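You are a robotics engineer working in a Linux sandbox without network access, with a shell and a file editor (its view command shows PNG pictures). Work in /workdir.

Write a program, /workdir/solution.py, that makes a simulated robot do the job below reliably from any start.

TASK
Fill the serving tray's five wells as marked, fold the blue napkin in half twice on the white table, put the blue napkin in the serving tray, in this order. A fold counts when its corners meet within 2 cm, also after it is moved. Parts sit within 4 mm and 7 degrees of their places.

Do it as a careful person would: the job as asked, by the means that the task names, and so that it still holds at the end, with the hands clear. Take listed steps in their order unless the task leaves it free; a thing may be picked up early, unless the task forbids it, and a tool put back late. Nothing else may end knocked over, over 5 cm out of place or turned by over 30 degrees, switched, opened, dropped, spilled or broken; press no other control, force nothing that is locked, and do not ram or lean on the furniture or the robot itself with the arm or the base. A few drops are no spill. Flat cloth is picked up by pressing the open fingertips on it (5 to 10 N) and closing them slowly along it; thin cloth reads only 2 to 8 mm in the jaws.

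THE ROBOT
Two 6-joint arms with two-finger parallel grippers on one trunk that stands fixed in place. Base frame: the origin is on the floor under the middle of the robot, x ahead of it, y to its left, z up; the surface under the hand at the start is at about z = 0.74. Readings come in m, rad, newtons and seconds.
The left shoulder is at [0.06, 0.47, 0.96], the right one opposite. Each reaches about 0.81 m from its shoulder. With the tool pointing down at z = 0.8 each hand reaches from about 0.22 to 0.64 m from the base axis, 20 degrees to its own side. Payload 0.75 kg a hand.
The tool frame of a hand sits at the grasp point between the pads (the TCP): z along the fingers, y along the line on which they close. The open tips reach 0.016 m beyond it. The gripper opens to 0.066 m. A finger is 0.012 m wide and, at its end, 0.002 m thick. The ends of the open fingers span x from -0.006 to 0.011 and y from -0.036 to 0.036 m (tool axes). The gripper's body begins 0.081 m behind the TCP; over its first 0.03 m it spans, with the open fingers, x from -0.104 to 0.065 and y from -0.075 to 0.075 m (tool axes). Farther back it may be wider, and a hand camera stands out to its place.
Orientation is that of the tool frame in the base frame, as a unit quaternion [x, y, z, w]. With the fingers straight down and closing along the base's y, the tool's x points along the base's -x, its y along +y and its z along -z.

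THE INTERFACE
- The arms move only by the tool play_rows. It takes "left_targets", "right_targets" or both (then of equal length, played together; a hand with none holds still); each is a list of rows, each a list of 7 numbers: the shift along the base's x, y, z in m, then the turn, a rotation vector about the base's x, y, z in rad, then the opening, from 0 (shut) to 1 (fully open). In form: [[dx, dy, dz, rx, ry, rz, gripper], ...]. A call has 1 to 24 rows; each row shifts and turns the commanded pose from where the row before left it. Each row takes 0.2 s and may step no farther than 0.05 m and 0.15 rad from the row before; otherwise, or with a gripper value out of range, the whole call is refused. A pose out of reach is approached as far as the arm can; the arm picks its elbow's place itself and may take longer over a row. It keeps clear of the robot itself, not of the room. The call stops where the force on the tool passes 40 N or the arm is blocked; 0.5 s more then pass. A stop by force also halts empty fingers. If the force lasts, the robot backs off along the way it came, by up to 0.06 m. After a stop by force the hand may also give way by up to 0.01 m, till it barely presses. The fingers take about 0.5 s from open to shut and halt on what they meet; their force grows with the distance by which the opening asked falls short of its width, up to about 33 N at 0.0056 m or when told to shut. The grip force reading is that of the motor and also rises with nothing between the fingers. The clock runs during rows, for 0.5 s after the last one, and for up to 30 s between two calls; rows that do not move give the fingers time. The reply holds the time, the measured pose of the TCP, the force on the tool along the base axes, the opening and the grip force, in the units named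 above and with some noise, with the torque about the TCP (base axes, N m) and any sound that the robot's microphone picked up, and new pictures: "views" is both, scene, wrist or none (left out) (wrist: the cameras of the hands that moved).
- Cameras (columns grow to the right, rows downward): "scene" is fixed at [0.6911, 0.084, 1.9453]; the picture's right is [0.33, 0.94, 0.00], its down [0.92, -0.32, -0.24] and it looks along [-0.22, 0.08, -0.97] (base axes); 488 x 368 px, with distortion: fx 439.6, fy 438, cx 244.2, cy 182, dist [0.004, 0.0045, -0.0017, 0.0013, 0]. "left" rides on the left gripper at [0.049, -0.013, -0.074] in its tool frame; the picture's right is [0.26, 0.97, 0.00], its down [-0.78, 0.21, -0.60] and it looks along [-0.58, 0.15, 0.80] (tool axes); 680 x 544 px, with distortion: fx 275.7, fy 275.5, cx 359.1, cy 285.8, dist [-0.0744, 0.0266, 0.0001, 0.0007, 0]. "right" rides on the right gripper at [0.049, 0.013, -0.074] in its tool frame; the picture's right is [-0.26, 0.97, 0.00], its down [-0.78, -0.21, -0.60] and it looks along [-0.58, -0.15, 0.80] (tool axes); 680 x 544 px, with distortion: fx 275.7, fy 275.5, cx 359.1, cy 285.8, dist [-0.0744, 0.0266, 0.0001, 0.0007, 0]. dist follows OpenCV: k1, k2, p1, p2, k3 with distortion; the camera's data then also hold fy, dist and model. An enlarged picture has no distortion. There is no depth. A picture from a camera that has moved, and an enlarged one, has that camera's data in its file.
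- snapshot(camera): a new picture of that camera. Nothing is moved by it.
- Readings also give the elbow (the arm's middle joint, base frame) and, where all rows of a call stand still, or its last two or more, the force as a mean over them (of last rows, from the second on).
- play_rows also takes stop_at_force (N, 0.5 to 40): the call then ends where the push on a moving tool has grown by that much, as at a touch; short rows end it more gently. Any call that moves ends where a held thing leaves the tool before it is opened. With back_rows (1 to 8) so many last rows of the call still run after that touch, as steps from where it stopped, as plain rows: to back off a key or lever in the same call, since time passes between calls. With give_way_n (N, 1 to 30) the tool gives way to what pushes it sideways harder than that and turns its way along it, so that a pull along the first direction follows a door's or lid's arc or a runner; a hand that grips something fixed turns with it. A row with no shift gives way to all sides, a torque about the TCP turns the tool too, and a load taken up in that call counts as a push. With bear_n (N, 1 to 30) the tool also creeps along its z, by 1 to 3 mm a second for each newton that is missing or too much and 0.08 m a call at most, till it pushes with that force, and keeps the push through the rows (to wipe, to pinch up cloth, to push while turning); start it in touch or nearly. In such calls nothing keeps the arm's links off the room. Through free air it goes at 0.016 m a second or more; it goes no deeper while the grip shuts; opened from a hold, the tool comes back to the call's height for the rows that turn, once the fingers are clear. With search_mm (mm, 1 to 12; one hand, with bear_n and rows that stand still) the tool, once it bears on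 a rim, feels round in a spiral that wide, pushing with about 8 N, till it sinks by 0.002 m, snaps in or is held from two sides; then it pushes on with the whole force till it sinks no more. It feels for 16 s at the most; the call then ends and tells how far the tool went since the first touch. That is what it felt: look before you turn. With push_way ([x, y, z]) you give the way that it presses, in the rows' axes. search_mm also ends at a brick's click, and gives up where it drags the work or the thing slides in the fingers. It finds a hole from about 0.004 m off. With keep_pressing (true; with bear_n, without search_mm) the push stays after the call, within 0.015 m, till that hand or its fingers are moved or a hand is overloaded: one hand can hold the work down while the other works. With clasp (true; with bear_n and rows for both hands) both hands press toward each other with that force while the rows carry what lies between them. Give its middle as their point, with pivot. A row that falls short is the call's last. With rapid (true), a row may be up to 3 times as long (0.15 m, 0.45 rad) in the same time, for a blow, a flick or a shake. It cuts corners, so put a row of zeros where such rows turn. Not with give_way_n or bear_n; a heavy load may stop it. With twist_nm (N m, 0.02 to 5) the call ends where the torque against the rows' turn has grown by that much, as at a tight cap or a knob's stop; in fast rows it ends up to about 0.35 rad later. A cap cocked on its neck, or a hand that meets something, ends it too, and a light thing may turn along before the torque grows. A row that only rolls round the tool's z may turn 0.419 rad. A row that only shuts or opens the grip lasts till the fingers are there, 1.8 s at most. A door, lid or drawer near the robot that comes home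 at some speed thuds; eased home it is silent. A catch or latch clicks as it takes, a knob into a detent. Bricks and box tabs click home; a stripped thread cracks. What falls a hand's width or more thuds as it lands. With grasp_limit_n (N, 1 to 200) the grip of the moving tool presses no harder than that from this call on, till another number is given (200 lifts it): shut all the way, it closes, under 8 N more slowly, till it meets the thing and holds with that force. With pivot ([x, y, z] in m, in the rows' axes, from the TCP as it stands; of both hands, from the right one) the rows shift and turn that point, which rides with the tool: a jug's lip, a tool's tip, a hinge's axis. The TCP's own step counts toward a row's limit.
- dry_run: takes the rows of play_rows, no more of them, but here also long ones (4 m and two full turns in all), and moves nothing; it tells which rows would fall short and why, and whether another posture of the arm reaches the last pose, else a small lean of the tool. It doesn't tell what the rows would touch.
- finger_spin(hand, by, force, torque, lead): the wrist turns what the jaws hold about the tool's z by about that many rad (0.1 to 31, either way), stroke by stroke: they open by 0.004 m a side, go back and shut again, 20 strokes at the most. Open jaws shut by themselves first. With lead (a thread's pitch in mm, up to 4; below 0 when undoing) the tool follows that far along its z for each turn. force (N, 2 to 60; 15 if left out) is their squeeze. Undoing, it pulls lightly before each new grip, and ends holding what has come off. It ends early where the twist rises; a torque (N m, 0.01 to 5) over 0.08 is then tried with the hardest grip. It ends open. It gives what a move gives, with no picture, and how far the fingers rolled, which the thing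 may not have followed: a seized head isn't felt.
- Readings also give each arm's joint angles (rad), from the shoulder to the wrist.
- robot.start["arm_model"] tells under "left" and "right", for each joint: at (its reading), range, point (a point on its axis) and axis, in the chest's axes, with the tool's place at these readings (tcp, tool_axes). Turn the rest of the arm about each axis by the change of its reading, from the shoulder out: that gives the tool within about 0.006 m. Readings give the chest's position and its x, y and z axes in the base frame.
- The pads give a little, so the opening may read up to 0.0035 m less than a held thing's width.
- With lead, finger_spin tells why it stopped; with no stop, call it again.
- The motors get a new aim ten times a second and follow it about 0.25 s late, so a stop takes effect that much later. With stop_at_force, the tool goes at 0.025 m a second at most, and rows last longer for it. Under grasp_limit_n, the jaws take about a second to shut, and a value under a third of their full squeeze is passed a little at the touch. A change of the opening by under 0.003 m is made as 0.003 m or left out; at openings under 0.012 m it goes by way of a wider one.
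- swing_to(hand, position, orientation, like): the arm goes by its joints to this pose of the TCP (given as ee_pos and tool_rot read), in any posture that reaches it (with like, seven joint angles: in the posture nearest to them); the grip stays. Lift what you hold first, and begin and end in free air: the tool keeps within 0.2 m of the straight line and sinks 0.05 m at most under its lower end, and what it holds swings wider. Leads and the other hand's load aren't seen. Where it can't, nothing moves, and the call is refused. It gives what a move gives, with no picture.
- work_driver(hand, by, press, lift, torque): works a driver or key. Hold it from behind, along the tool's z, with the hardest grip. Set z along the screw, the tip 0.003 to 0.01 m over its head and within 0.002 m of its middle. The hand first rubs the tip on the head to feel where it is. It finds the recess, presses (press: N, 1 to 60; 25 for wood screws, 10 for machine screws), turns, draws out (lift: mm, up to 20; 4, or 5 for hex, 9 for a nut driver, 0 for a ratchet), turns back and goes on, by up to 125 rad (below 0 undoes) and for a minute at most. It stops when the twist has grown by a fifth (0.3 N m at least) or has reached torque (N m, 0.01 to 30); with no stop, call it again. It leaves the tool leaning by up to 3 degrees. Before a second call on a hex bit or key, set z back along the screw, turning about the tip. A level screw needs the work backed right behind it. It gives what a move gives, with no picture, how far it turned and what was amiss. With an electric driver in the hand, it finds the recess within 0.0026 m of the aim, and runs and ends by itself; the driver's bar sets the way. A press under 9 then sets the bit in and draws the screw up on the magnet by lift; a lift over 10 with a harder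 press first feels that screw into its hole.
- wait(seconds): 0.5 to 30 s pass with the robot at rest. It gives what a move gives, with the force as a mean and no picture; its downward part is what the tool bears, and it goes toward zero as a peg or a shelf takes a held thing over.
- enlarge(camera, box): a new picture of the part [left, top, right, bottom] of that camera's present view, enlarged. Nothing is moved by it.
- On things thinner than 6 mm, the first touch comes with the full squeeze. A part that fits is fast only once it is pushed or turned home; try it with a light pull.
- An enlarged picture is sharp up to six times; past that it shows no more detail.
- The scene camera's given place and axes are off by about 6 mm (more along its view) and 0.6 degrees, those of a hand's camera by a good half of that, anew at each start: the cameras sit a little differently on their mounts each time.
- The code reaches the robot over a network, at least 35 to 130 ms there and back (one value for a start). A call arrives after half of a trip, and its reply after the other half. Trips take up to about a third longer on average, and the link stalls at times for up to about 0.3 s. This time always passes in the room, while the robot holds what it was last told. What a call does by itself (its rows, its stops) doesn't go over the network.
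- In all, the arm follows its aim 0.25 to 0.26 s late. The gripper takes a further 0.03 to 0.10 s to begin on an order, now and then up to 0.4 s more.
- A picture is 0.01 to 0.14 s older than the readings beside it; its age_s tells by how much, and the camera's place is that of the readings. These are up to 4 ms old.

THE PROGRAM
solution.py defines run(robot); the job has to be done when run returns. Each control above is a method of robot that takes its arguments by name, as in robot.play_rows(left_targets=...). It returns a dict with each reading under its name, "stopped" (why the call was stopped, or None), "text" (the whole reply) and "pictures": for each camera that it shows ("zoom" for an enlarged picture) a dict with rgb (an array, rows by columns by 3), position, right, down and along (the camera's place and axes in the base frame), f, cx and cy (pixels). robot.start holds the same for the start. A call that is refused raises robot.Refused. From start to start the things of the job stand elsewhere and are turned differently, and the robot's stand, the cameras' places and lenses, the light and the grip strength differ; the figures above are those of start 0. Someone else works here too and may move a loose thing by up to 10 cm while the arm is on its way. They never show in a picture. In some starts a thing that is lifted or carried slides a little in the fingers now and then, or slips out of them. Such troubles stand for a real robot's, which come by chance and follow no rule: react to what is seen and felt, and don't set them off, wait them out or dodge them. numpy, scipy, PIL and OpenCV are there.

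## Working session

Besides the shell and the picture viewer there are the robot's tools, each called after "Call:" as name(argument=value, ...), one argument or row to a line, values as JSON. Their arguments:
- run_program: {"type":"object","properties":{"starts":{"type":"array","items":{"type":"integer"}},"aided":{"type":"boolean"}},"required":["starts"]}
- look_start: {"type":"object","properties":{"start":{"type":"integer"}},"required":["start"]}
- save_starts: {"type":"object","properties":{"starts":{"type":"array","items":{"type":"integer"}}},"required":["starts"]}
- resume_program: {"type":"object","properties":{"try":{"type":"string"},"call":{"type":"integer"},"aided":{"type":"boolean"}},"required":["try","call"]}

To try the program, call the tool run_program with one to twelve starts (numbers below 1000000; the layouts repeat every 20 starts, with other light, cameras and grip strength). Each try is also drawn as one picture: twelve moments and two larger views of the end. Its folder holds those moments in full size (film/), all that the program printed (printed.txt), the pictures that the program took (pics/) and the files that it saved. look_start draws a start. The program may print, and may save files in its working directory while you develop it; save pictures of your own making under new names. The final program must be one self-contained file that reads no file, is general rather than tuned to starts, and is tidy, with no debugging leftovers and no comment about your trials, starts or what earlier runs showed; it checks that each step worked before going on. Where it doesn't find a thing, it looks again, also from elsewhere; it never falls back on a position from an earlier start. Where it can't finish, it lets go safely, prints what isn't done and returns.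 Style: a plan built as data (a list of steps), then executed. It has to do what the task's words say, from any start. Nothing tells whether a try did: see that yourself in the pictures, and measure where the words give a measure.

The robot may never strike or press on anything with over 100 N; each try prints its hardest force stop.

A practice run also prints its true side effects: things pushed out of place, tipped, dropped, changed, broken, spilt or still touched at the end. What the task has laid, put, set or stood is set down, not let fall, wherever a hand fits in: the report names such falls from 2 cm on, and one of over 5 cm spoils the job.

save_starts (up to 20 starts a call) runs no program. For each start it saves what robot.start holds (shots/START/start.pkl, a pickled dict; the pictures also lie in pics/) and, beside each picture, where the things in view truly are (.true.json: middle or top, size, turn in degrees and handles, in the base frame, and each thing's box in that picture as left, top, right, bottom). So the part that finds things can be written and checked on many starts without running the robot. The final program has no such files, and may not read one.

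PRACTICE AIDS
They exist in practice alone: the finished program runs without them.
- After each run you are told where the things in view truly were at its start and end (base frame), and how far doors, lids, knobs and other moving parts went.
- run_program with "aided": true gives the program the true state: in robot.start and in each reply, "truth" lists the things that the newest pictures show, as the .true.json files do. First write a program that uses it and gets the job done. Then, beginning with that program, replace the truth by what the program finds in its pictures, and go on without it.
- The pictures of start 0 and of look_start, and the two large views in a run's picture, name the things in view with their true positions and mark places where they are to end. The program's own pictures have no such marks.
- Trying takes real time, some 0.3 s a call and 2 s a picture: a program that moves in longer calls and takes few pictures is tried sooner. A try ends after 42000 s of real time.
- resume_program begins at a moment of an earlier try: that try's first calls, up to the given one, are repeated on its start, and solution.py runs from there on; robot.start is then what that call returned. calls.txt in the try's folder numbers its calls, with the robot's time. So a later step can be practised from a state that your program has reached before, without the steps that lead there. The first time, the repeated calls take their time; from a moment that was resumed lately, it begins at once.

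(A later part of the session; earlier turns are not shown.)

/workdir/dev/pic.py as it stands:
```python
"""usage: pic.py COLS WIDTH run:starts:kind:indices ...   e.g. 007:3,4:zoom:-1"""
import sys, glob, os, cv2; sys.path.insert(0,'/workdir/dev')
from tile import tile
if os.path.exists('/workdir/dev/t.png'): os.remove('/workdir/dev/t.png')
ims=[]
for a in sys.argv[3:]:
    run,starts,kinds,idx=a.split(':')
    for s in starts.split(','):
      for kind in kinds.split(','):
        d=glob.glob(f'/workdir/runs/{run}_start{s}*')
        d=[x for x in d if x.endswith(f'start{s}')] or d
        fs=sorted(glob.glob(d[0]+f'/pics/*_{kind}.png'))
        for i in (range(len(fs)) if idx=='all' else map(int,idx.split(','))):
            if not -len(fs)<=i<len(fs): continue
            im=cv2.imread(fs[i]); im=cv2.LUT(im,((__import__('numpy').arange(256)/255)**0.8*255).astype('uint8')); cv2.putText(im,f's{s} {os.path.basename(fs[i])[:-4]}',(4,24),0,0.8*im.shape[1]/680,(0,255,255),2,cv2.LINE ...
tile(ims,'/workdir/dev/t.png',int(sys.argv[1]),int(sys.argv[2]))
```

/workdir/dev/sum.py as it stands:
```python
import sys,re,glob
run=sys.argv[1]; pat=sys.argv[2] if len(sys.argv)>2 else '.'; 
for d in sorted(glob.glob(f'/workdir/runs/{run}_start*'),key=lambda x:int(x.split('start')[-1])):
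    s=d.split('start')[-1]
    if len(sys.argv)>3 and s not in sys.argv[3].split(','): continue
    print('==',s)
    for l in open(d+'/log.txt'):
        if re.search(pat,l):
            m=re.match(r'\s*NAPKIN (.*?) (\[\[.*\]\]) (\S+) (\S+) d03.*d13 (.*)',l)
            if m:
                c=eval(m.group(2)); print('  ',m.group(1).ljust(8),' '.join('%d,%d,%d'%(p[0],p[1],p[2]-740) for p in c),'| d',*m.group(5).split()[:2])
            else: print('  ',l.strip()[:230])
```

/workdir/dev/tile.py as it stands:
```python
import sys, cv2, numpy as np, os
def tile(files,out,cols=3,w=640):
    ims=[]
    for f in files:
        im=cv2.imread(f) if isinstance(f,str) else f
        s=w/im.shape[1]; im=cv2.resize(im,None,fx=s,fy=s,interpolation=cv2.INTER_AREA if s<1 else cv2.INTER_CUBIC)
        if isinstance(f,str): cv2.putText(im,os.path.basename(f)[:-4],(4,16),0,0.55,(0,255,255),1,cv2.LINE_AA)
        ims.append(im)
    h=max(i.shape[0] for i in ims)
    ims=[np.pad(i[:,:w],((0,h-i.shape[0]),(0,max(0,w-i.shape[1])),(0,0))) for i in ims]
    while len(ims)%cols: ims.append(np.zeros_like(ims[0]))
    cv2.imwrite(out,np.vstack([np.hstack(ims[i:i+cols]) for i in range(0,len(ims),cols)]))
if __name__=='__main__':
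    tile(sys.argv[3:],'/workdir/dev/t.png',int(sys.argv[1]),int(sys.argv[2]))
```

```bash
cd /workdir && python3 dev/sum.py 020 'NAPKIN|WORST|SPREAD|TROUBLE|FAIL' | cut -c1-170 | head -120; cat dev/e9.py | cut -c1-280
```

```text
== 0
   start    261,169,1 259,-194,1 620,-203,1 622,161,1 | d 361 361
   closed   283,170,1 276,-193,1 599,-204,1 604,159,1 | d 321 323
   hanging  330,143,20 247,-211,23 245,-222,25 345,126,18 | d 23 11
   laid     382,134,1 282,-215,1 285,-227,1 385,123,1 | d 11 12
   fold1    382,134,1 282,-215,1 285,-227,1 385,123,1 | d 11 12
   closed   376,113,1 306,-201,1 311,-211,1 371,93,1 | d 21 11
   lifted   388,115,1 289,-187,1 297,-200,1 380,95,1 | d 22 15
   hanging  384,113,20 374,109,35 544,85,1 472,125,1 | d 91 175
   laid     369,80,1 344,36,2 545,65,1 472,106,1 | d 106 203
   fold2    370,66,1 347,36,2 545,65,1 478,98,1 | d 113 200
   SPREAD fold2 201 [[-6, 65, 1], [-38, 86, 2], [8, -110, 1], [36, -40, 1]]
   nipped   361,37,1 361,2,2 548,64,1 469,93,1 | d 122 197
   SPREAD nipped 198 [[-19, 73, 1], [-54, 70, 2], [25, -112, 1], [47, -30, 1]]
   SPREAD raised 191 [[-16, 75, 26], [-42, 69, 28], [13, -112, 1], [45, -32, 1]]
   hanging  500,-22,186 472,-32,172 475,-27,24 485,6,107 | d 85 148
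   SPREAD laid 155 [[5, 54, 4], [-30, 65, 1], [-11, -89, 1], [36, -30, 1]]
   moved    519,195,1 488,208,1 501,21,0 547,94,2 | d 105 187
   SPREAD moved 189 [[5, 66, 1], [-26, 79, 1], [-13, -109, 0], [33, -36, 2]]
   nipped   525,132,22 489,160,6 500,20,0 555,87,1 | d 58 141
   SPREAD nipped 141 [[7, 33, 22], [-29, 60, 6], [-16, -80, 0], [38, -12, 1]]
   SPREAD raised 137 [[2, 35, 46], [-38, 52, 35], [-10, -77, 0], [46, -10, 1]]
   hanging  540,107,203 536,63,200 524,65,20 552,40,1 | d 213 180
   SPREAD laid 217 [[40, 88, 20], [-2, 91, 5], [-2, -65, 13], [-36, -114, 1]]
   moved    353,114,1 330,68,1 501,66,15 549,34,1 | d 212 172
   SPREAD moved 223 [[44, 81, 1], [-2, 104, 1], [-5, -68, 15], [-37, -116, 1]]
== 1
   start    329,131,1 280,-227,1 633,-286,1 685,74,1 | d 361 358
   closed   351,126,1 308,-234,1 624,-282,1 669,79,1 | d 321 320
   hanging  342,138,25 254,-211,36 259,-210,7 348,135,25 | d 7 29
   laid     379,127,1 299,-226,1 276,-216,1 391,129,1 | d 12 25
   fold1    387,130,1 300,-221,1 278,-210,1 400,132,1 | d 13 25
   closed   362,99,2 321,-196,2 298,-187,1 366,98,1 | d 4 25
   lifted   366,105,2 309,-186,1 287,-176,1 371,103,1 | d 5 24
   hanging  348,125,36 377,103,34 358,106,35 351,119,34 | d 7 19
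   laid     338,68,2 370,44,1 354,64,1 343,67,1 | d 5 26
   fold2    339,68,2 370,44,1 354,64,1 344,66,1 | d 5 26
   SPREAD fold2 39 [[7, 13, 2], [-15, -19, 1], [4, -2, 1], [5, 8, 1]]
   nipped   355,29,12 371,14,3 356,31,13 362,37,19 | d 13 25
   SPREAD nipped 30 [[1, 6, 12], [-13, -11, 3], [3, 5, 13], [9, -1, 19]]
   SPREAD raised 26 [[-8, 7, 16], [-3, -13, 1], [10, 0, 8], [1, 6, 12]]
   hanging  469,-32,151 401,66,1 499,-31,153 493,-29,153 | d 24 205
   SPREAD laid 54 [[-11, 14, 1], [-22, -8, 0], [1, -5, 1], [32, -1, 1]]
   moved    467,129,1 446,97,2 470,100,1 504,102,1 | d 46 24
   SPREAD moved 59 [[-4, 22, 1], [-26, -10, 2], [-2, -7, 1], [32, -6, 1]]
   nipped   470,131,1 449,83,0 472,93,1 501,102,1 | d 42 25
   SPREAD nipped 56 [[-6, 28, 1], [-22, -22, 0], [0, -9, 1], [28, 3, 1]]
   SPREAD raised 42 [[-9, 8, 20], [-11, -19, 1], [6, 0, 9], [14, 11, 15]]
   hanging  484,88,164 480,60,11 504,91,154 499,106,158 | d 24 148
   SPREAD laid 79 [[10, 23, 1], [-33, -44, 0], [-10, 28, 5], [33, -7, 1]]
   moved    235,76,1 314,32,0 234,60,8 272,95,1 | d 42 85
   SPREAD moved 91 [[11, 29, 1], [-35, -50, 0], [-5, 30, 8], [29, -9, 1]]
== 2
   start    270,125,1 247,-237,1 606,-266,1 628,96,1 | d 359 360
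   closed   288,124,1 266,-239,1 586,-265,1 608,98,1 | d 321 321
   hanging  346,141,20 249,-209,19 255,-223,22 351,127,19 | d 15 16
   laid     387,133,1 282,-215,1 287,-227,1 392,118,1 | d 16 13
   fold1    387,133,1 283,-215,1 287,-227,1 391,119,1 | d 15 13
   closed   376,107,1 304,-200,1 308,-217,1 375,89,1 | d 18 17
   lifted   386,107,1 287,-184,1 290,-202,1 383,90,1 | d 17 18
   hanging  388,125,21 377,107,28 503,72,1 483,113,1 | d 98 134
   laid     367,68,1 357,44,1 510,53,1 464,92,12 | d 101 153
   fold2    366,67,1 357,44,1 510,53,1 463,93,12 | d 101 153
   SPREAD fold2 155 [[-3, 59, 1], [-27, 66, 1], [-3, -88, 1], [33, -37, 12]]
   nipped   395,52,1 407,22,5 508,56,1 462,87,11 | d 76 107
   SPREAD nipped 114 [[-5, 48, 1], [-35, 35, 5], [5, -66, 1], [34, -17, 11]]
   SPREAD raised 113 [[0, 44, 38], [-32, 38, 32], [1, -62, 1], [30, -20, 11]]
   hanging  482,-74,211 454,-88,204 474,-45,12 534,-57,26 | d 193 198
   SPREAD laid 190 [[-12, 76, 1], [-41, 72, 3], [18, -47, 1], [36, -101, 21]]
   moved    478,111,1 444,87,1 503,-19,1 521,-74,21 | d 191 121
   SPREAD moved 193 [[-9, 86, 1], [-43, 61, 1], [17, -46, 1], [35, -101, 21]]
   nipped   473,119,1 448,66,1 504,-18,1 519,-78,20 | d 203 101
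   SPREAD nipped 205 [[29, 94, 1], [-17, 56, 1], [0, -45, 1], [-12, -106, 20]]
   SPREAD raised 173 [[15, 72, 12], [-8, 63, 1], [3, -37, 1], [-9, -99, 20]]
   hanging  486,99,118 531,28,4 503,-12,1 536,-43,10 | d 185 49
   SPREAD laid 216 [[39, 131, 0], [25, -29, 3], [-14, -34, 1], [-50, -67, 7]]
   moved    339,50,1 498,38,1 504,-5,1 535,-41,8 | d 216 43
   SPREAD moved 219 [[39, 132, 1], [28, -29, 1], [-16, -35, 1], [-52, -67, 8]]
== 3
   start    311,169,1 309,-194,1 670,-203,1 672,161,1 | d 361 361
   closed   334,170,1 327,-194,1 651,-204,1 654,159,1 | d 320 324
   hanging  339,143,24 252,-209,27 255,-221,28 344,131,22 | d 13 12
   laid     393,133,1 283,-214,1 286,-225,1 392,123,1 | d 10 11
   fold1    393,133,1 283,-214,1 286,-225,1 392,123,1 | d 10 11
   closed   374,102,1 304,-196,1 306,-202,1 375,91,1 | d 11 6
   lifted   392,106,1 291,-186,1 293,-194,1 391,95,1 | d 11 8
   hanging  370,135,26 367,117,29 499,98,1 476,175,1 | d 116 136
   laid     365,60,2 347,40,1 518,50,1 500,106,1 | d 143 171
   fold2    362,56,6 347,40,1 518,50,1 499,108,1 | d 147 171
   SPREAD fold2 171 [[-13, 68, 6], [-31, 82, 1], [-6, -87, 1], [50, -63, 1]]
   nipped   375,59,27 382,15,1 514,53,1 485,106,1 | d 122 137
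   SPREAD nipped 141 [[-1, 64, 27], [-45, 56, 1], [-3, -75, 1], [49, -45, 1]]
   SPREAD raised 133 [[13, 44, 48], [-38, 61, 36], [-14, -65, 1], [39, -40, 1]]
   hanging  476,-49,213 451,-78,205 541,19,1 558,-23,7 | d 223 243
   SPREAD laid 183 [[-16, 65, 11], [-64, 62, 3], [40, -40, 2], [40, -88, 9]]
   moved    498,115,1 450,116,1 554,5,2 554,-43,9 | d 168 152
   SPREAD moved 190 [[-16, 67, 1], [-64, 68, 1], [40, -43, 2], [40, -91, 9]]
   nipped   503,65,38 455,69,1 556,2,2 554,-46,9 | d 126 121
   SPREAD nipped 152 [[-22, 39, 38], [-70, 34, 1], [42, -13, 2], [49, -60, 9]]
   SPREAD raised 154 [[-26, 14, 54], [-76, 32, 33], [48, 0, 2], [54, -47, 9]]
   hanging  522,112,194 515,56,176 578,-1,1 576,-24,18 | d 229 195
   SPREAD laid 265 [[67, 120, 28], [18, 111, 1], [-31, -115, 1], [-54, -115, 18]]
   moved    302,100,1 348,60,1 575,9,1 575,-14,18 | d 296 233
   SPREAD moved 296 [[61, 148, 1], [21, 102, 1], [-30, -125, 1], [-53, -125, 18]]
== 4
   start    269,152,1 318,-206,1 675,-165,1 626,194,1 | d 359 359
   closed   290,152,1 345,-207,1 648,-176,1 611,186,1 | d 323 305
   hanging  350,131,21 244,-213,45 240,-225,30 346,122,19 | d 10 20
   laid     383,124,1 300,-230,2 298,-241,1 386,112,1 | d 12 11
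   fold1    382,123,1 304,-233,2 304,-245,1 384,110,1 | d 13 12
   closed   373,98,1 310,-209,1 315,-225,1 370,80,1 | d 18 17
   lifted   389,100,1 291,-196,1 295,-212,1 383,84,1 | d 17 16
   hanging  380,118,22 365,101,32 371,101,17 382,114,35 | d 14 16
   laid     361,72,1 353,43,1 364,44,1 367,56,2 | d 17 11
   fold2    365,71,1 353,43,1 364,45,1 369,56,2 | d 16 11
   SPREAD fold2 31 [[17, -1, 1], [-12, 9, 1], [-9, -2, 1], [3, -6, 2]]
   nipped   369,39,11 362,-8,1 363,18,1 370,20,16 | d 20 26
   SPREAD nipped 49 [[22, -1, 11], [-26, 2, 1], [0, 3, 1], [3, -4, 16]]
   SPREAD raised 29 [[14, -1, 16], [-12, 6, 26], [-6, 0, 9], [4, -5, 26]]
   hanging  454,-26,159 435,-42,150 431,-43,139 458,-30,160 | d 6 12
def spread(tag, along):
    c = seen_corners() * 1e3; w = np.linalg.norm(c[:, None] - c, axis=2).max(); axes = np.array([along, np.cross(UP, along), UP])
    say("SPREAD", tag, round(w), ((c - c.mean(0) * [1, 1, 0] - [0, 0, 740]) @ axes.T).round().astype(int).tolist()); return w
def pairs(tag, along):
    c = seen_corners() * 1e3; axes = np.array([along, np.cross(UP, along)])
    say("PAIRS", tag, "left T-B", axes @ (c[0] - c[3]), "right T-B", axes @ (c[1] - c[2]))
def crease_spots(L, R, tube, edge):
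    yaw = heading(tube - edge); options = []
    for lr in np.radians(np.arange(-14, 11, 1)):
        tr = tip_at(tube, pointing_down(yaw, -lr))
        if R.span(tr) > LONGEST_SPAN - 0.014: continue
        for ll in np.radians(np.arange(0, 36, 1)):
            tl = tip_at(edge, pointing_down(yaw + np.pi, -ll))
            if L.span(tl) < LONGEST_SPAN - 0.014 and clearance(tl, tr) > 0.048: options.append((2 * lr ** 2 + ll ** 2, lr, ll, tl, tr)); break
    if not options: raise Trouble("no crease spots")
    _, lr, ll, tl, tr = min(options, key=lambda o: o[0]); note("leans", np.degrees([ll, lr])); return {L: tl, R: tr}
def fold2(body, v):
    L, R = body.left, body.right
    park(body, (L, R), 0.0); c = look(body, "fold1", TABLE_Z + 0.0035, table_points((0.24, -0.32), (0.6, 0.2))); frame, sides = c.box()
    left, right = (corner_of(c.outline, frame, np.array([-1, s])) for s in (1, -1)); along = unit(left - right); across = np.cross(along, UP)
    pairs("fold1", along); t = seen_corners(); middle = (left + right) / 2
    note("corners seen", 1e3 * left[:2], 1e3 * right[:2], "truth", (1e3 * t[:, :2]).ravel(), "middle off", round(1e3 * (middle - t.mean(0)) @ along, 1))
    middle = middle + along * v["shift"]; band = c.outline[abs((c.outline - middle) @ along) < 0.02]; depth = (band - middle) @ across
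    near, far = np.median(depth[depth < 0.09]), np.median(depth[depth > 0.09]); note("depths", 1e3 * near, 1e3 * far)
    edge, tube = (middle + across * d + UP * 0.003 for d in (near + v["edge"], far - v["tube"]))
    spots = crease_spots(L, R, tube, edge)
    via = {L: [pose([0.33, 0.16, 0.93], spots[L])], R: [pose([0.44, -0.28, 0.93], spots[R])]}
    if not pinch(body, c, {a: Grip(t, v["opening"], hover=0.014) for a, t in spots.items()}, v["force"], via=via): raise Trouble("FAILED pinch 2")
    nap("lifted"); pairs("lifted", along)
    way = np.radians(v["way"]); origin = flat((edge + tube) / 2, heading(along * np.sign(np.sin(way))))
    end = flat(np.array(v["end"]) + (L.shift + R.shift)[:2] / 2, way)
    carry(body, spots, origin, end, 0.185 - v["opening"] / 2, np.radians(15), extra=0.02, release=0.024, taut=v["taut"], rolling=True, ridge=0.03)
    park(body, (L, R), 0.0); c = look(body, "fold2", TABLE_Z + 0.006, table_points((0.26, -0.2), (0.6, 0.2)))
    spread("fold2", -level(way)); return c
def transport(body, c, out, side, v, end, way):
    """out: the gripped edge's outward direction; side: toward the corners along that edge"""
    L = body.left; frame, _ = c.box(); ways = [s * frame[:3, i] for i in (0, 1) for s in (1, -1)]
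    out, side = (max(ways, key=lambda w: w @ x) for x in (out, side)); t = seen_corners() * [1, 1, 0] + UP * TABLE_Z
    spot = t.mean(0) - side * v["from"]; band = c.outline[abs((c.outline - spot) @ side) < 0.015]; edge = spot + out * np.percentile((band - spot) @ out, 80)
    slack = np.clip(np.ptp(t @ out) * (0.18 - v["from"]) / 0.18, 0, 0.015); exit = edge - out * (v["inset"] + slack) + UP * 0.004
    g = Nip(L, exit, -out, min(0.065, v["inset"] + slack + 0.008), np.radians(-80), v["thick"], 1.05, 0.0); g.hover = 0.018
    nip(body, c, {L: g}, v["force"], via={L: [pose([0.36, 0.2, 0.93], g.tool)]}); nap("nipped"); spread("nipped", side)
    body.move({L: pose(g.held[:3, 3] - out * 0.01 + UP * 0.045, g.held)}, step=0.02, rest=1, views="wrist"); spread("raised", side)
    origin = flat(exit, heading(out)); rel = inverse(origin) @ g.held; end = flat(end, way); length = 0.185 - v["inset"] + 0.015 * (v["from"] < 0.08)
    def go(frames, step, **k): body.move({L: [L.leaning(f @ rel, spare=0.012) for f in frames]}, step=step, **k)
    def back(d, h, r=0.0): return end @ pose([-d, 0, h], turn([0, r, 0]))
    run = 1.15 * length + 0.02; top = origin @ pose([-0.07, 0, length + 0.06]); roll = np.radians(v["roll"])
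    go([top] + [between(top, back(run, length + 0.06), k / 4) for k in range(1, 5)], 0.03, rest=2, views="both"); nap("hanging"); body.scene_view(table_points((0.3, -0.2), (0.6, 0.2)))
    go([back(run, length + 0.015, roll / 2), back(run / 2 + 0.01, length / 2 + 0.017, roll * 0.75), back(0.02, 0.016, roll), back(0, 0.004, roll)], 0.018, rest=1, views="both"); L.aim = L.reading
    spread("laid", level(way + np.sign(np.cross(out, side)[2]) * np.pi / 2))
    g.inward = -level(way); unnip(body, {L: g})
    if v["iron"]: body.move({L: pose(L.tool[:3, 3] + level(way) * 0.04 + UP * 0.006, L.tool)}, step=0.015)
    body.move({L: L.leaning(raised(L.tool, 0.07), spare=0.004)}, step=0.025, views="wrist")
    park(body, (L,), 0.0); c = look(body, "moved", TABLE_Z + 0.006, table_points((0.26, -0.2), (0.6, 0.2)))
    side = level(way + np.sign(np.cross(out, side)[2]) * np.pi / 2); spread("moved", side)
    return c, level(way), side
def trial(robot):
    s = start_number(); body = Body(Spy(robot)); k = [0, 1, 2, 3, 4, 5, 7, 8, 9, 10, 11, 15].index(s)
    v1 = dict(twist=(0.0025, 0.0025, 0.0, 0.004)[k % 4], bias=-0.002)
    v2 = dict(shift=0.002, edge=(0.016, 0.024)[k % 2], tube=(0.011, 0.018, 0.026)[k % 3], opening=(0.065, 0.065, 0.058)[k // 2 % 3], force=(5, 8)[k // 6], taut=(0.0, 0.004)[k // 3 % 2], way=265, end=(0.425, -0.088))
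    v3 = {"from": (0.09, 0.06)[k // 2 % 2], "inset": (0.044, 0.052)[k // 4 % 2], "thick": 0.0025, "force": (6, 9)[k % 2], "roll": 20, "iron": k % 3 == 0}
    say("VARIANT", v1, v2, v3)
    fold1(body, (0.48, -0.097), yaw1=np.radians(-15), away=True, extra=0.022, **v1)
    c = fold2(body, v2); out, side = level(np.radians(175)), level(np.radians(85))
    c, out, side = transport(body, c, out, side, v3, (0.42, 0.09), np.radians(90))
    v3.update({"from": 0.15 - v3["from"], "iron": not v3["iron"]})
    transport(body, c, out, side, v3, (0.34, 0.03), np.radians(180))Exception ignored on flushing sys.stdout:
BrokenPipeError: [Errno 32] Broken pipe
```

```bash
cd /workdir && grep -n "def \|kind" dev/e7.py | cut -c1-240 | head -50; python3 dev/sum.py 018 'NAPKIN (fold|laid|hang|free|half|mov)|WORST|SPREAD|TROUBLE|FAIL|VARIANT' | cut -c1-170 | head -130
```

```text
1:def edge_grip(arm, inner, inward, opening, layers, facing, sweep=0.0, lean=0.0):
9:def tip_grip(arm, corner, outward, depth, layers, facing):
15:def posed(tip, yaw, lean=(0, 0)):
17:def arrange(wishes, guess=None, weights=None, least=0.052):
20:    def tools(x): return {a: posed(wishes[a][0], wishes[a][1], x[2 * i:2 * i + 2]) for i, a in enumerate(arms)}
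21:    def misfit(x):
31:def flip_plan(L, R, grips, frame, shift, v):
34:    def wishes(y, h, share, off=np.zeros(3), drawn=1):
39:def open_and_leave(body, arm, width, way, rise=0.0):
44:BASE = dict(kind=1, inset=0.046, psi=-90, lean=30, toward=45, h=0.016, width=0.025, sweep=0.055, lkind=1, lyaw=-45, lpsi=90, lsweep=0.04, last=3)
45:VARIANTS = {0: dict(lean=0, h=0.012), 1: dict(lkind=5, lyaw=45, lpsi=0, last=1), 2: dict(lean=0, h=0.028, width=0.06, sweep=0, lpsi=0), 3: dict(inset=0.038, lkind=5, lpsi=45),
46:            4: dict(psi=-45, lean=35, toward=90, h=0.018, lpsi=45, last=1), 5: dict(psi=90, lean=0, h=0.018, width=0.045, sweep=0.03, lkind=5, lpsi=0, lsweep=0),
47:            18: dict(kind=3, psi=90, lean=20, h=0.02, width=0.05, sweep=0, lkind=3, lyaw=45, lpsi=-90, lsweep=0), 7: dict(kind=3, psi=-90, h=0.02, width=0.03, lkind=3, lyaw=45, lpsi=0, last=1),
48:            8: dict(kind=3, psi=0, lean=25, h=0.02, width=0.05, sweep=0.04, lkind=5, lyaw=45, lpsi=-45), 9: dict(lean=45, toward=60, h=0.028, lkind=5, lpsi=90),
49:            10: dict(inset=0.038, psi=0, lean=25, h=0.02, lsweep=0, last=1), 11: dict(width=0.011, lkind=3, lyaw=45, lpsi=0)}
50:def grips2(L, R, outline, frame, v):
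54:    r = edge_grip(R, near - v["inset"] * out, -out, v["inset"] + 0.008, 2, np.radians(45)) if v["kind"] == 1 else tip_grip(R, near, out, 0.03, 2, np.radians(-45 if v["psi"] >= 0 else 135))
55:    if v["lkind"] == 1: l = edge_grip(L, far - 0.038 * lout, -lout, 0.048, 2, np.radians(-45))
56:    if v["lkind"] == 5: l = edge_grip(L, far - 0.027 * across - 0.024 * along, -across, 0.040, 2, np.radians(v['lyaw'] * 2), sweep=0.6)
57:    if v["lkind"] == 3: l = tip_grip(L, far, lout, 0.030, 3, np.radians(45))
59:def flip_ways(L, R, grips, frame, v, goal_y=-0.085):
65:def trial(robot):
68:    fold1(body, (0.455, -0.1 - 0.02 * (v["kind"] == 3)), away=True, extra=0.025)
73:    say("PINCH2 right", v["kind"], round(1e3 * R.width, 1))
81:    say("PINCH2 left", v["lkind"], round(1e3 * L.width, 1)); nap("lifted")
83:    def tools(w):
85:    def go(ws, step, **k):
113:    def back(d, h, lean=0.0): return L.leaning(posed(g.exit - out * d + UP * h, g.yaw, -lean * out[:2]), spare=0.012)
== 0
   VARIANT {'lean': 0, 'h': 0.012}
   hanging  273,101,23 265,-262,24 272,-272,26 283,88,23 | d 16 12
   laid     304,107,1 300,-257,1 306,-267,1 311,94,1 | d 15 12
   fold1    303,107,1 300,-257,1 306,-267,1 310,94,1 | d 15 12
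== 1
   VARIANT {'lkind': 5, 'lyaw': 45, 'lpsi': 0, 'last': 1}
   hanging  239,104,31 257,-257,23 270,-268,24 270,94,29 | d 33 17
   laid     296,103,1 299,-260,1 304,-269,1 303,94,1 | d 11 10
   fold1    301,105,1 299,-257,1 304,-269,1 303,94,1 | d 11 13
   laid     344,-43,14 298,-50,1 310,-81,1 428,83,1 | d 152 33
   fold2    327,-52,14 298,-50,1 309,-81,1 428,83,1 | d 169 33
   WORST fold2 203 [[-14, -27], [-42, -25], [-32, -56], [88, 108]]
== 2
   VARIANT {'lean': 0, 'h': 0.028, 'width': 0.06, 'sweep': 0, 'lpsi': 0}
   hanging  242,105,24 252,-258,21 259,-269,23 265,93,23 | d 26 13
   laid     294,108,1 288,-255,1 294,-266,1 300,97,1 | d 13 13
   fold1    294,109,1 288,-254,1 294,-266,1 300,97,1 | d 13 13
   laid     356,-80,33 307,-92,1 310,-106,1 482,60,1 | d 191 14
   fold2    320,-94,20 307,-92,1 310,-106,1 482,59,1 | d 224 14
   WORST fold2 238 [[-35, -36], [-48, -34], [-45, -48], [127, 117]]
== 3
   VARIANT {'inset': 0.038, 'lkind': 5, 'lpsi': 45}
   hanging  250,102,25 261,-261,28 265,-272,30 268,91,24 | d 21 12
   laid     304,105,1 298,-258,1 304,-268,1 307,95,1 | d 10 12
   fold1    304,105,1 298,-258,1 304,-268,1 307,95,1 | d 10 12
   laid     300,-119,22 271,-165,1 281,-176,1 296,-115,23 | d 6 15
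   fold2    272,-143,9 271,-165,1 281,-176,1 282,-120,12 | d 25 15
   WORST fold2 57 [[-4, 8], [-6, -14], [4, -25], [6, 31]]
== 4
   VARIANT {'psi': -45, 'lean': 35, 'toward': 90, 'h': 0.018, 'lpsi': 45, 'last': 1}
   hanging  252,83,20 243,-279,28 251,-291,29 264,69,20 | d 18 14
   laid     293,90,1 284,-273,1 287,-285,1 295,78,1 | d 12 12
   fold1    292,90,1 284,-273,1 287,-285,1 294,78,1 | d 12 12
== 5
   VARIANT {'psi': 90, 'lean': 0, 'h': 0.018, 'width': 0.045, 'sweep': 0.03, 'lkind': 5, 'lpsi': 0, 'lsweep': 0}
   hanging  245,74,20 255,-289,28 261,-300,29 259,62,18 | d 19 13
   laid     297,81,1 289,-283,1 294,-293,1 297,70,1 | d 11 11
   fold1    297,81,1 290,-283,1 295,-293,1 296,70,1 | d 11 11
   laid     271,-102,15 241,-151,0 253,-167,1 277,-109,15 | d 9 20
   fold2    259,-109,6 241,-151,0 253,-167,1 271,-109,6 | d 12 20
   WORST fold2 61 [[3, 25], [-15, -17], [-3, -33], [15, 25]]
== 7
   VARIANT {'kind': 3, 'psi': -90, 'h': 0.02, 'width': 0.03, 'lkind': 3, 'lyaw': 45, 'lpsi': 0, 'last': 1}
   hanging  255,70,24 255,-293,25 258,-304,27 269,59,23 | d 18 12
   laid     305,77,1 297,-286,1 304,-296,1 314,66,1 | d 14 12
   fold1    307,75,1 300,-289,1 309,-300,1 313,63,1 | d 13 14
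   laid     325,-24,27 286,-57,1 294,-71,1 315,-38,23 | d 18 16
   fold2    250,-71,33 286,-56,1 294,-71,1 259,-76,23 | d 14 17
   WORST fold2 54 [[-22, -2], [14, 12], [22, -2], [-13, -8]]
== 8
   VARIANT {'kind': 3, 'psi': 0, 'lean': 25, 'h': 0.02, 'width': 0.05, 'sweep': 0.04, 'lkind': 5, 'lyaw': 45, 'lpsi': -45}
   hanging  263,68,25 258,-295,23 268,-306,25 276,55,25 | d 18 15
   laid     302,72,1 297,-292,1 304,-303,1 311,59,1 | d 16 13
   fold1    303,72,1 297,-292,1 304,-303,1 311,59,1 | d 15 13
   laid     322,-67,35 327,-81,1 336,-95,1 345,-69,18 | d 29 17
   fold2    309,-67,10 327,-81,2 336,-95,1 329,-67,3 | d 21 17
   WORST fold2 40 [[-16, 10], [2, -4], [11, -18], [4, 10]]
   TROUBLE a pose is out of the arm's reach
== 9
   VARIANT {'lean': 45, 'toward': 60, 'h': 0.028, 'lkind': 5, 'lpsi': 90}
   hanging  258,94,29 249,-269,24 261,-281,27 281,79,27 | d 28 17
   laid     302,98,1 292,-265,1 300,-276,1 310,85,1 | d 15 14
   fold1    302,98,1 292,-265,1 301,-276,1 310,86,1 | d 14 14
   laid     334,-49,33 290,-62,1 312,-95,1 457,102,23 | d 195 40
   TROUBLE a pose is out of the arm's reach
== 10
   VARIANT {'inset': 0.038, 'psi': 0, 'lean': 25, 'h': 0.02, 'lsweep': 0, 'last': 1}
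   hanging  265,110,27 267,-253,26 273,-263,30 284,100,28 | d 21 12
   laid     305,113,1 305,-251,1 313,-262,1 311,102,1 | d 13 14
   fold1    305,112,1 305,-251,1 313,-262,1 310,101,1 | d 12 14
   laid     297,-29,21 269,-71,2 279,-87,1 295,-31,13 | d 8 19
   fold2    275,-70,12 268,-71,2 279,-87,1 285,-34,12 | d 37 19
   WORST fold2 54 [[-2, -4], [-9, -6], [2, -22], [8, 32]]
== 11
   VARIANT {'width': 0.011, 'lkind': 3, 'lyaw': 45, 'lpsi': 0}
   hanging  244,73,30 254,-290,30 254,-301,34 249,62,28 | d 12 12
   laid     298,79,1 290,-284,1 296,-296,1 301,68,1 | d 11 13
   fold1    298,79,1 290,-285,1 296,-296,1 301,67,1 | d 12 13
   laid     456,21,16 358,-103,1 364,-115,1 485,28,13 | d 30 13
   fold2    456,21,16 358,-103,1 364,-115,1 485,28,13 | d 30 13
   WORST fold2 188 [[40, 63], [-58, -61], [-52, -73], [69, 70]]
== 18
   VARIANT {'kind': 3, 'psi': 90, 'lean': 20, 'h': 0.02, 'width': 0.05, 'sweep': 0, 'lkind': 3, 'lyaw': 45, 'lpsi': -90, 'lsweep': 0}
   hanging  246,70,26 248,-293,26 253,-304,28 263,58,24 | d 21 12
   laid     295,82,1 279,-281,1 286,-291,1 300,72,1 | d 11 12
   fold1    295,82,1 279,-281,1 286,-291,1 299,72,1 | d 11 12
   laid     373,-95,22 355,-92,1 366,-106,1 385,-71,17 | d 27 18
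   fold2    342,-60,4 355,-92,1 366,-106,1 374,-68,4 | d 33 18
   WORST fold2 52 [[-17, 22], [-4, -10], [7, -24], [15, 14]]
```

```bash
cd /workdir && cat dev/e6.py | cut -c1-250 | tail -42; python3 dev/sum.py 015 'NAPKIN (fold|laid|hang|free|half|mov|low|first)|WORST|SPREAD|TROUBLE|FAIL|VARIANT' 2>/dev/null | cut -c1-150 | head -70
```

```text
        grips, origin, far = plan2(L, R, c.outline, c.box()[0], kind, rkind, sweep)
        note("corner", 1e3 * far, "truth", (1e3 * seen_corners()[[0, 3], :2]).ravel(), "clear", round(1e3 * clearance(grips[L].at(0), grips[R].at(0))))
        via = {L: [pose([0.48, 0.25, 0.92], grips[L].tool)], R: [pose([0.30, -0.2, 0.92], grips[R].tool)]}
        pinch(body, c, grips, force, via=via, lift=0.06); nap("lifted")
        good = caught(L, [0, 3]) and R.width > 0.0012; say("PINCH2", kind, force, sweep, good, "right", rkind, round(1e3 * R.width, 1))
        if good: break
        body.move({a: raised(g.held, 0.004) for a, g in grips.items()}, step=0.02); let_go(body, grips, None); kind = kind % 3 + 1
    else: return
    rel = {a: inverse(origin) @ g.held for a, g in grips.items()}
    end = flat((0.315, 0.0), np.radians(178))
    def at(frame): return apart({a: frame @ rel[a] for a in rel})
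    def go(frames, step, **k):
        poses = [at(f) for f in frames]; body.move({a: [p[a] for p in poses] for a in rel}, step=step, **k)
    up, down, over = zway(origin, end)
    go(up[1:], 0.03, rest=2, views="both"); nap("hanging")
    go(down, 0.02, views="wrist"); nap("half laid")
    go(over, 0.02, rest=1, views="both"); nap("over")
    for a in rel: keep("over_" + a.name, body.hand_view(a))
    keep("over_scene", body.scene_view(table_points((0.24, -0.16), (0.56, 0.16))))
    target = apply(end, np.r_[(apply(inverse(end), seen_corners()[[1, 2]])[:, :2] * [1, -1]).max(0) * [1, -1], 0])
    own = apply(end @ inverse(origin), far); note("target", 1e3 * target, "nominal", 1e3 * own, "tools", *[1e3 * a.tool[:3, 3] for a in rel])
    end = pose(end[:3, 3] + target - own, end)
    approach(body, at(end @ pose([-0.015, 0, 0.045])), at(raised(end, 0.012))); nap("laid")
    for a in rel: keep("laid_" + a.name, body.hand_view(a))
    for a, g in grips.items(): g.spread = (end @ inverse(origin))[:3, :3] @ g.spread
    let_go(body, grips, None)
    for attempt in range(3):
        park(body, (L, R) if attempt == 0 else (L,), 0.0); c = look(body, "fold2", TABLE_Z + 0.006, table_points((0.26, -0.16), (0.58, 0.16)))
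        if worst("fold2") > 45: return
        frame = c.box()[0]; corner = corner_of(c.outline, frame, np.array([-1, 1]))
        g = corner_grip(L, corner, -frame[:3, 0], frame[:3, 1], last, 4, np.radians({1: 45, 2: -90, 3: -45}[last]), sweep=sweep)
        pinch(body, c, {L: g}, force, lift=0.06); nap("lifted")
        good = caught(L, [0, 1, 2, 3]); say("PINCH4", last, force, sweep, good)
        if good: break
        body.move({L: raised(g.held, 0.008)}, step=0.02); let_go(body, {L: g}, None); last = last % 3 + 1
    else: return
    origin = flat(corner, heading(frame[:3, 1] - frame[:3, 0])); rel = {L: inverse(origin) @ g.held}; end = flat((0.29, 0.05), np.pi)
    body.move({R: tip_at(np.array([0.44, -0.3, 0.87]), pointing_down(np.radians(80), np.radians(15)))})
    go([origin @ pose([-0.06, 0, 0.15]), origin @ pose([-0.12, 0, 0.25]), end @ pose([-0.24, 0, 0.25])], 0.03, rest=2, views="both"); nap("hanging"); body.hand_view(R)
    go([end @ pose([-0.235, 0, 0.22]), end @ pose([-0.11, 0, 0.115]), end @ pose([-0.02, 0, 0.02]), end @ pose([0, 0, 0.008])], 0.02, rest=1, views="both"); nap("laid")
    g.spread = (end @ inverse(origin))[:3, :3] @ g.spread; let_go(body, {L: g}, None)
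    park(body, (L,)); look(body, "moved", TABLE_Z + 0.007, table_points((0.24, -0.12), (0.62, 0.24))); worst("moved")
== 0
   VARIANT 1 5 2 0.0 1
   hanging  544,142,26 612,-209,19 627,-215,23 569,139,33 | d 26 17
   laid     494,136,1 556,-222,1 559,-231,1 497,127,2 | d 10 9
   fold1    495,136,1 556,-222,1 559,-231,1 498,127,2 | d 10 9
   fold1    506,152,1 562,-192,1 564,-201,1 510,146,3 | d 7 9
   fold1    525,167,4 562,-180,1 566,-184,2 523,159,3 | d 8 6
   TROUBLE a pose is out of the arm's reach
== 1
   VARIANT 2 9 2 0.0 2
   hanging  540,143,20 603,-211,18 627,-218,21 565,137,22 | d 26 25
   laid     480,135,1 552,-220,1 556,-231,1 486,125,2 | d 12 12
   fold1    480,135,1 552,-220,1 556,-231,1 486,125,2 | d 12 12
   hanging  317,81,352 316,64,14 315,91,19 317,87,353 | d 6 27
   half laid 536,75,157 322,71,1 331,105,1 536,82,157 | d 7 35
   laid     360,90,16 321,71,1 330,104,1 360,97,16 | d 7 34
   fold2    334,84,7 321,72,1 330,105,1 340,87,2 | d 8 34
   WORST fold2 34 [[3, -3], [-10, -15], [-1, 18], [9, 0]]
   fold2    317,82,8 314,70,1 325,100,1 329,79,2 | d 14 32
   WORST fold2 32 [[-4, -1], [-7, -13], [4, 17], [8, -4]]
   hanging  560,56,256 564,54,248 554,59,259 578,57,274 | d 25 16
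   laid     322,57,14 338,23,4 318,58,22 345,53,22 | d 25 44
   moved    320,54,6 339,23,5 313,62,1 338,53,18 | d 22 47
   WORST moved 47 [[-8, 6], [12, -25], [-14, 14], [10, 5]]
== 2
   VARIANT 3 5 4 0.0 3
   hanging  539,146,29 593,-208,13 608,-217,18 561,140,36 | d 24 18
   laid     484,134,1 547,-224,1 549,-234,1 488,124,2 | d 11 10
   fold1    484,134,1 547,-224,1 549,-234,1 489,124,2 | d 11 10
   fold1    485,130,15 554,-195,1 560,-199,2 494,123,9 | d 13 7
   fold1    472,144,2 556,-183,1 561,-190,1 491,142,12 | d 22 9
   hanging  321,78,374 318,115,47 328,115,27 323,91,371 | d 13 22
   half laid 536,74,175 334,40,25 371,148,1 538,86,172 | d 13 117
   laid     383,133,40 334,43,19 370,149,1 385,145,37 | d 13 113
   fold2    364,135,20 326,39,14 366,147,1 372,146,18 | d 14 116
   WORST fold2 117 [[7, 18], [-31, -78], [9, 30], [15, 29]]
== 3
   VARIANT 1 9 4 0.0 2
   hanging  547,141,25 604,-215,22 614,-225,27 560,133,30 | d 16 15
   laid     490,129,1 549,-230,1 550,-240,1 496,118,2 | d 13 10
   fold1    490,128,1 549,-231,1 550,-241,1 496,117,2 | d 13 10
   fold1    490,138,1 552,-210,1 552,-221,1 495,128,1 | d 11 11
   hanging  318,71,356 304,54,8 343,94,22 319,72,356 | d 1 58
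   half laid 538,69,157 296,55,1 353,98,1 538,70,157 | d 1 71
   laid     347,75,23 300,55,1 350,101,1 347,76,24 | d 1 68
   fold2    326,85,1 300,56,1 351,102,1 330,88,2 | d 5 69
   WORST fold2 69 [[-1, 2], [-27, -27], [24, 19], [3, 5]]
== 4
   VARIANT 2 5 2 0.6 3
   hanging  532,123,20 595,-232,20 622,-236,25 547,117,26 | d 17 28
   laid     479,115,1 540,-242,1 544,-252,1 483,107,2 | d 9 11
   fold1    479,115,1 541,-242,1 544,-252,1 484,107,2 | d 9 10
   hanging  329,33,253 227,-61,-14 281,101,26 308,66,372 | d 125 175
   half laid 510,25,45 250,-131,-2 307,100,1 525,66,171 | d 133 238
   laid     404,41,2 249,-132,-2 302,100,1 296,90,37 | d 124 238
   fold2    404,41,2 250,-132,-2 302,100,1 271,98,1 | d 145 238
   WORST fold2 238 [[97, 14], [-57, -159], [-5, 73], [-36, 71]]
== 5
   VARIANT 3 9 2 0.6 1
   hanging  538,116,27 589,-240,19 623,-243,23 557,110,33 | d 21 34
   laid     480,109,1 541,-249,1 547,-255,2 482,102,2 | d 7 9
   fold1    479,110,1 541,-248,1 547,-254,2 481,102,2 | d 8 9
   fold1    475,114,1 555,-222,1 564,-220,1 470,115,11 | d 11 9
   hanging  303,27,355 335,65,20 341,84,28 306,31,363 | d 9 21
   half laid 524,23,161 370,75,1 377,99,1 525,29,169 | d 10 25
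   laid     407,61,15 374,75,1 381,98,1 411,66,24 | d 11 24
   fold2    373,89,4 365,84,1 372,109,1 378,92,1 | d 7 26
   WORST fold2 26 [[1, -4], [-7, -10], [0, 16], [6, -2]]
   fold2    353,98,11 340,98,1 356,118,1 361,100,9 | d 8 26
   WORST fold2 26 [[0, -6], [-12, -6], [4, 14], [8, -4]]
```

```bash
cd /workdir && ls runs/022_start4/pics | tr '\n' ' '; python3 dev/sum.py 022 'SPREAD|TROUBLE' 0,1,4,8,10,11,15,18 | cut -c1-150; python3 dev/pic.py 4 400 022:0,1,4,8,10,11,15,18:zoom:3
```

```text
000_left.json 000_left.png 000_right.json 000_right.png 000_scene.json 000_scene.png 002_zoom.json 002_zoom.png 003_left.json 003_left.png 003_right.json 003_right.png 009_left.json 009_left.png 009_right.json 009_right.png 010_left.json 010_left.png 010_right.json 010_right.png 012_left.json 012_left.png 012_right.json 012_right.png 013_left.json 013_left.png 013_right.json 013_right.png 013_scene.json 013_scene.png 015_left.json 015_left.png 015_right.json 015_right.png 015_scene.json 015_scene.png 017_left.json 017_left.png 017_right.json 017_right.png 020_zoom.json 020_zoom.png 023_right.json 023_right.png 025_right.json 025_right.png 026_right.json 026_right.png 027_right.json 027_right.png 028_right.json 028_right.png 030_right.json 030_right.png 031_right.json 031_right.png 033_right.json 033_right.png 034_right.json 034_right.png 035_right.json 035_right.png 037_right.json 037_right.png 038_right.json 038_right.png 038_scene.json 038_scene.png 039_zoom.json 039_zoom.png 040_right.json 040_right.png 040_scene.json 040_scene.png 041_right.json 041_right.png 041_scene.json 041_scene.png 042_right.json 042_right.png 043_right.json 043_right.png 046_zoom.json 046_zoom.png 050_left.json 050_left.png 051_left.json 051_left.png 052_left.json 052_left.png 053_left.json 053_left.png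 055_left.json 055_left.png 056_left.json 056_left.png 058_left.json 058_left.png 059_left.json 059_left.png 061_left.json 061_left.png 062_left.json 062_left.png 063_left.json 063_left.png 064_left.json 064_left.png 065_left.json 065_left.png 067_left.json 067_left.png 068_left.json 068_left.png 069_left.json 069_left.png 070_left.json 070_left.png 071_left.json 071_left.png 072_left.json 072_left.png 074_left.json 074_left.png 075_left.json 075_left.png 075_scene.json 075_scene.png 076_left.json 076_left.png 076_scene.json 076_scene.png 077_zoom.json 077_zoom.png 078_left.json 078_left.png 078_scene.json 078_scene.png 079_left.json 079_left.png 080_left.json 080_left.png 082_zoom.json 082_zoom.png == 0
   SPREAD low 60 [[22, -2, 1], [-20, 2, 39], [-18, 2, 45], [15, -2, 2]]
   SPREAD laid 41 [[17, -1, 1], [-15, 2, 24], [-12, 2, 31], [10, -2, 2]]
   SPREAD fold2 30 [[11, -3, 1], [-16, 6, 9], [2, 1, 5], [4, -3, 2]]
   SPREAD shut 27 [[10, -2, 12], [-15, 6, 7], [1, 0, 16], [4, -4, 11]]
   SPREAD laid 303 [[78, 23, 29], [-206, -77, 1], [63, 29, 27], [65, 25, 27]]
   SPREAD moved 322 [[88, 21, 1], [-218, -75, 1], [61, 29, 3], [69, 25, 2]]
== 1
   SPREAD low 64 [[23, -2, 1], [-23, 2, 40], [-17, -2, 51], [16, 1, 2]]
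   SPREAD laid 40 [[15, -3, 1], [-17, 4, 23], [-5, -1, 33], [8, 0, 2]]
   SPREAD fold2 23 [[8, -4, 1], [-13, 5, 4], [5, 0, 8], [1, 0, 2]]
   SPREAD shut 22 [[8, -2, 2], [-13, 5, 5], [4, 0, 10], [1, -2, 6]]
   TROUBLE a pose is out of the arm's reach
== 4
   SPREAD low 76 [[30, -1, 1], [-35, 1, 42], [-17, 1, 49], [22, -1, 2]]
   SPREAD laid 49 [[20, -1, 1], [-19, 0, 30], [-13, 1, 33], [12, 0, 2]]
   SPREAD fold2 28 [[12, -4, 1], [-14, 6, 9], [-2, 1, 14], [4, -3, 2]]
   SPREAD shut 27 [[12, -4, 10], [-14, 5, 10], [-1, 1, 16], [3, -3, 14]]
   SPREAD laid 287 [[76, 2, 35], [-210, -8, 19], [65, 6, 25], [69, 0, 28]]
   SPREAD moved 301 [[83, 2, 1], [-217, -8, 19], [65, 5, 11], [69, 1, 3]]
== 8
   SPREAD low 53 [[20, -5, 1], [-18, 5, 30], [-12, 4, 42], [10, -4, 2]]
   SPREAD laid 35 [[13, -5, 1], [-12, 5, 18], [-5, 3, 30], [4, -3, 2]]
   SPREAD fold2 27 [[10, -6, 1], [-15, 7, 2], [4, 4, 4], [1, -4, 2]]
   SPREAD shut 27 [[10, -6, 1], [-14, 6, 2], [5, 5, 3], [0, -5, 2]]
   SPREAD again 27 [[10, -6, 1], [-14, 6, 2], [5, 5, 3], [0, -5, 2]]
   SPREAD shut 18 [[6, -7, 14], [-4, 9, 11], [0, 3, 9], [-2, -5, 8]]
   SPREAD laid 302 [[73, 23, 39], [-210, -79, 16], [68, 33, 29], [69, 24, 29]]
   SPREAD moved 322 [[86, 21, 1], [-221, -75, 16], [66, 29, 1], [69, 25, 2]]
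== 10
   SPREAD low 60 [[23, -1, 1], [-21, 1, 36], [-16, -1, 46], [13, 1, 2]]
   SPREAD laid 41 [[17, -2, 1], [-15, 1, 20], [-11, -1, 31], [8, 2, 2]]
   SPREAD fold2 29 [[12, -3, 1], [-15, 3, 8], [1, 0, 12], [3, 1, 2]]
   SPREAD shut 26 [[11, -3, 9], [-15, 4, 9], [2, 0, 16], [3, 0, 11]]
   TROUBLE wrist not back
== 11
   SPREAD low 68 [[24, -1, 1], [-24, 1, 49], [-17, 1, 52], [17, -1, 2]]
   SPREAD laid 50 [[18, -3, 1], [-21, 4, 31], [-9, 0, 36], [12, -2, 2]]
   SPREAD fold2 43 [[2, 1, 1], [-16, 11, 5], [18, -14, 13], [-4, 2, 2]]
   SPREAD shut 41 [[3, 0, 2], [-16, 11, 1], [16, -11, 15], [-3, 0, 2]]
   SPREAD laid 268 [[68, 21, 20], [-190, -53, 21], [65, 10, 39], [58, 22, 20]]
   SPREAD moved 280 [[71, 18, 1], [-198, -54, 19], [74, 12, 4], [53, 24, 2]]
== 15
   SPREAD low 57 [[22, 0, 1], [-21, -2, 39], [-15, 0, 43], [15, 1, 2]]
   SPREAD laid 40 [[16, 1, 1], [-17, -2, 24], [-9, -1, 29], [10, 2, 2]]
   SPREAD fold2 30 [[12, 1, 1], [-17, 0, 9], [0, -3, 13], [5, 2, 2]]
   SPREAD shut 29 [[13, -1, 11], [-16, 0, 13], [-2, -2, 22], [6, 2, 13]]
   SPREAD laid 246 [[72, -17, 33], [-171, -30, 2], [44, 36, 29], [55, 11, 3]]
   SPREAD moved 258 [[82, -13, 1], [-175, -33, 2], [45, 37, 8], [48, 9, 1]]
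== 18
   SPREAD low 73 [[10, 2, 1], [-4, -2, 62], [-3, -8, 72], [-3, 7, 2]]
   SPREAD laid 55 [[5, 4, 1], [0, -2, 42], [3, -9, 52], [-9, 8, 1]]
   SPREAD fold2 46 [[5, 3, 1], [1, -3, 22], [5, -9, 40], [-11, 9, 1]]
```

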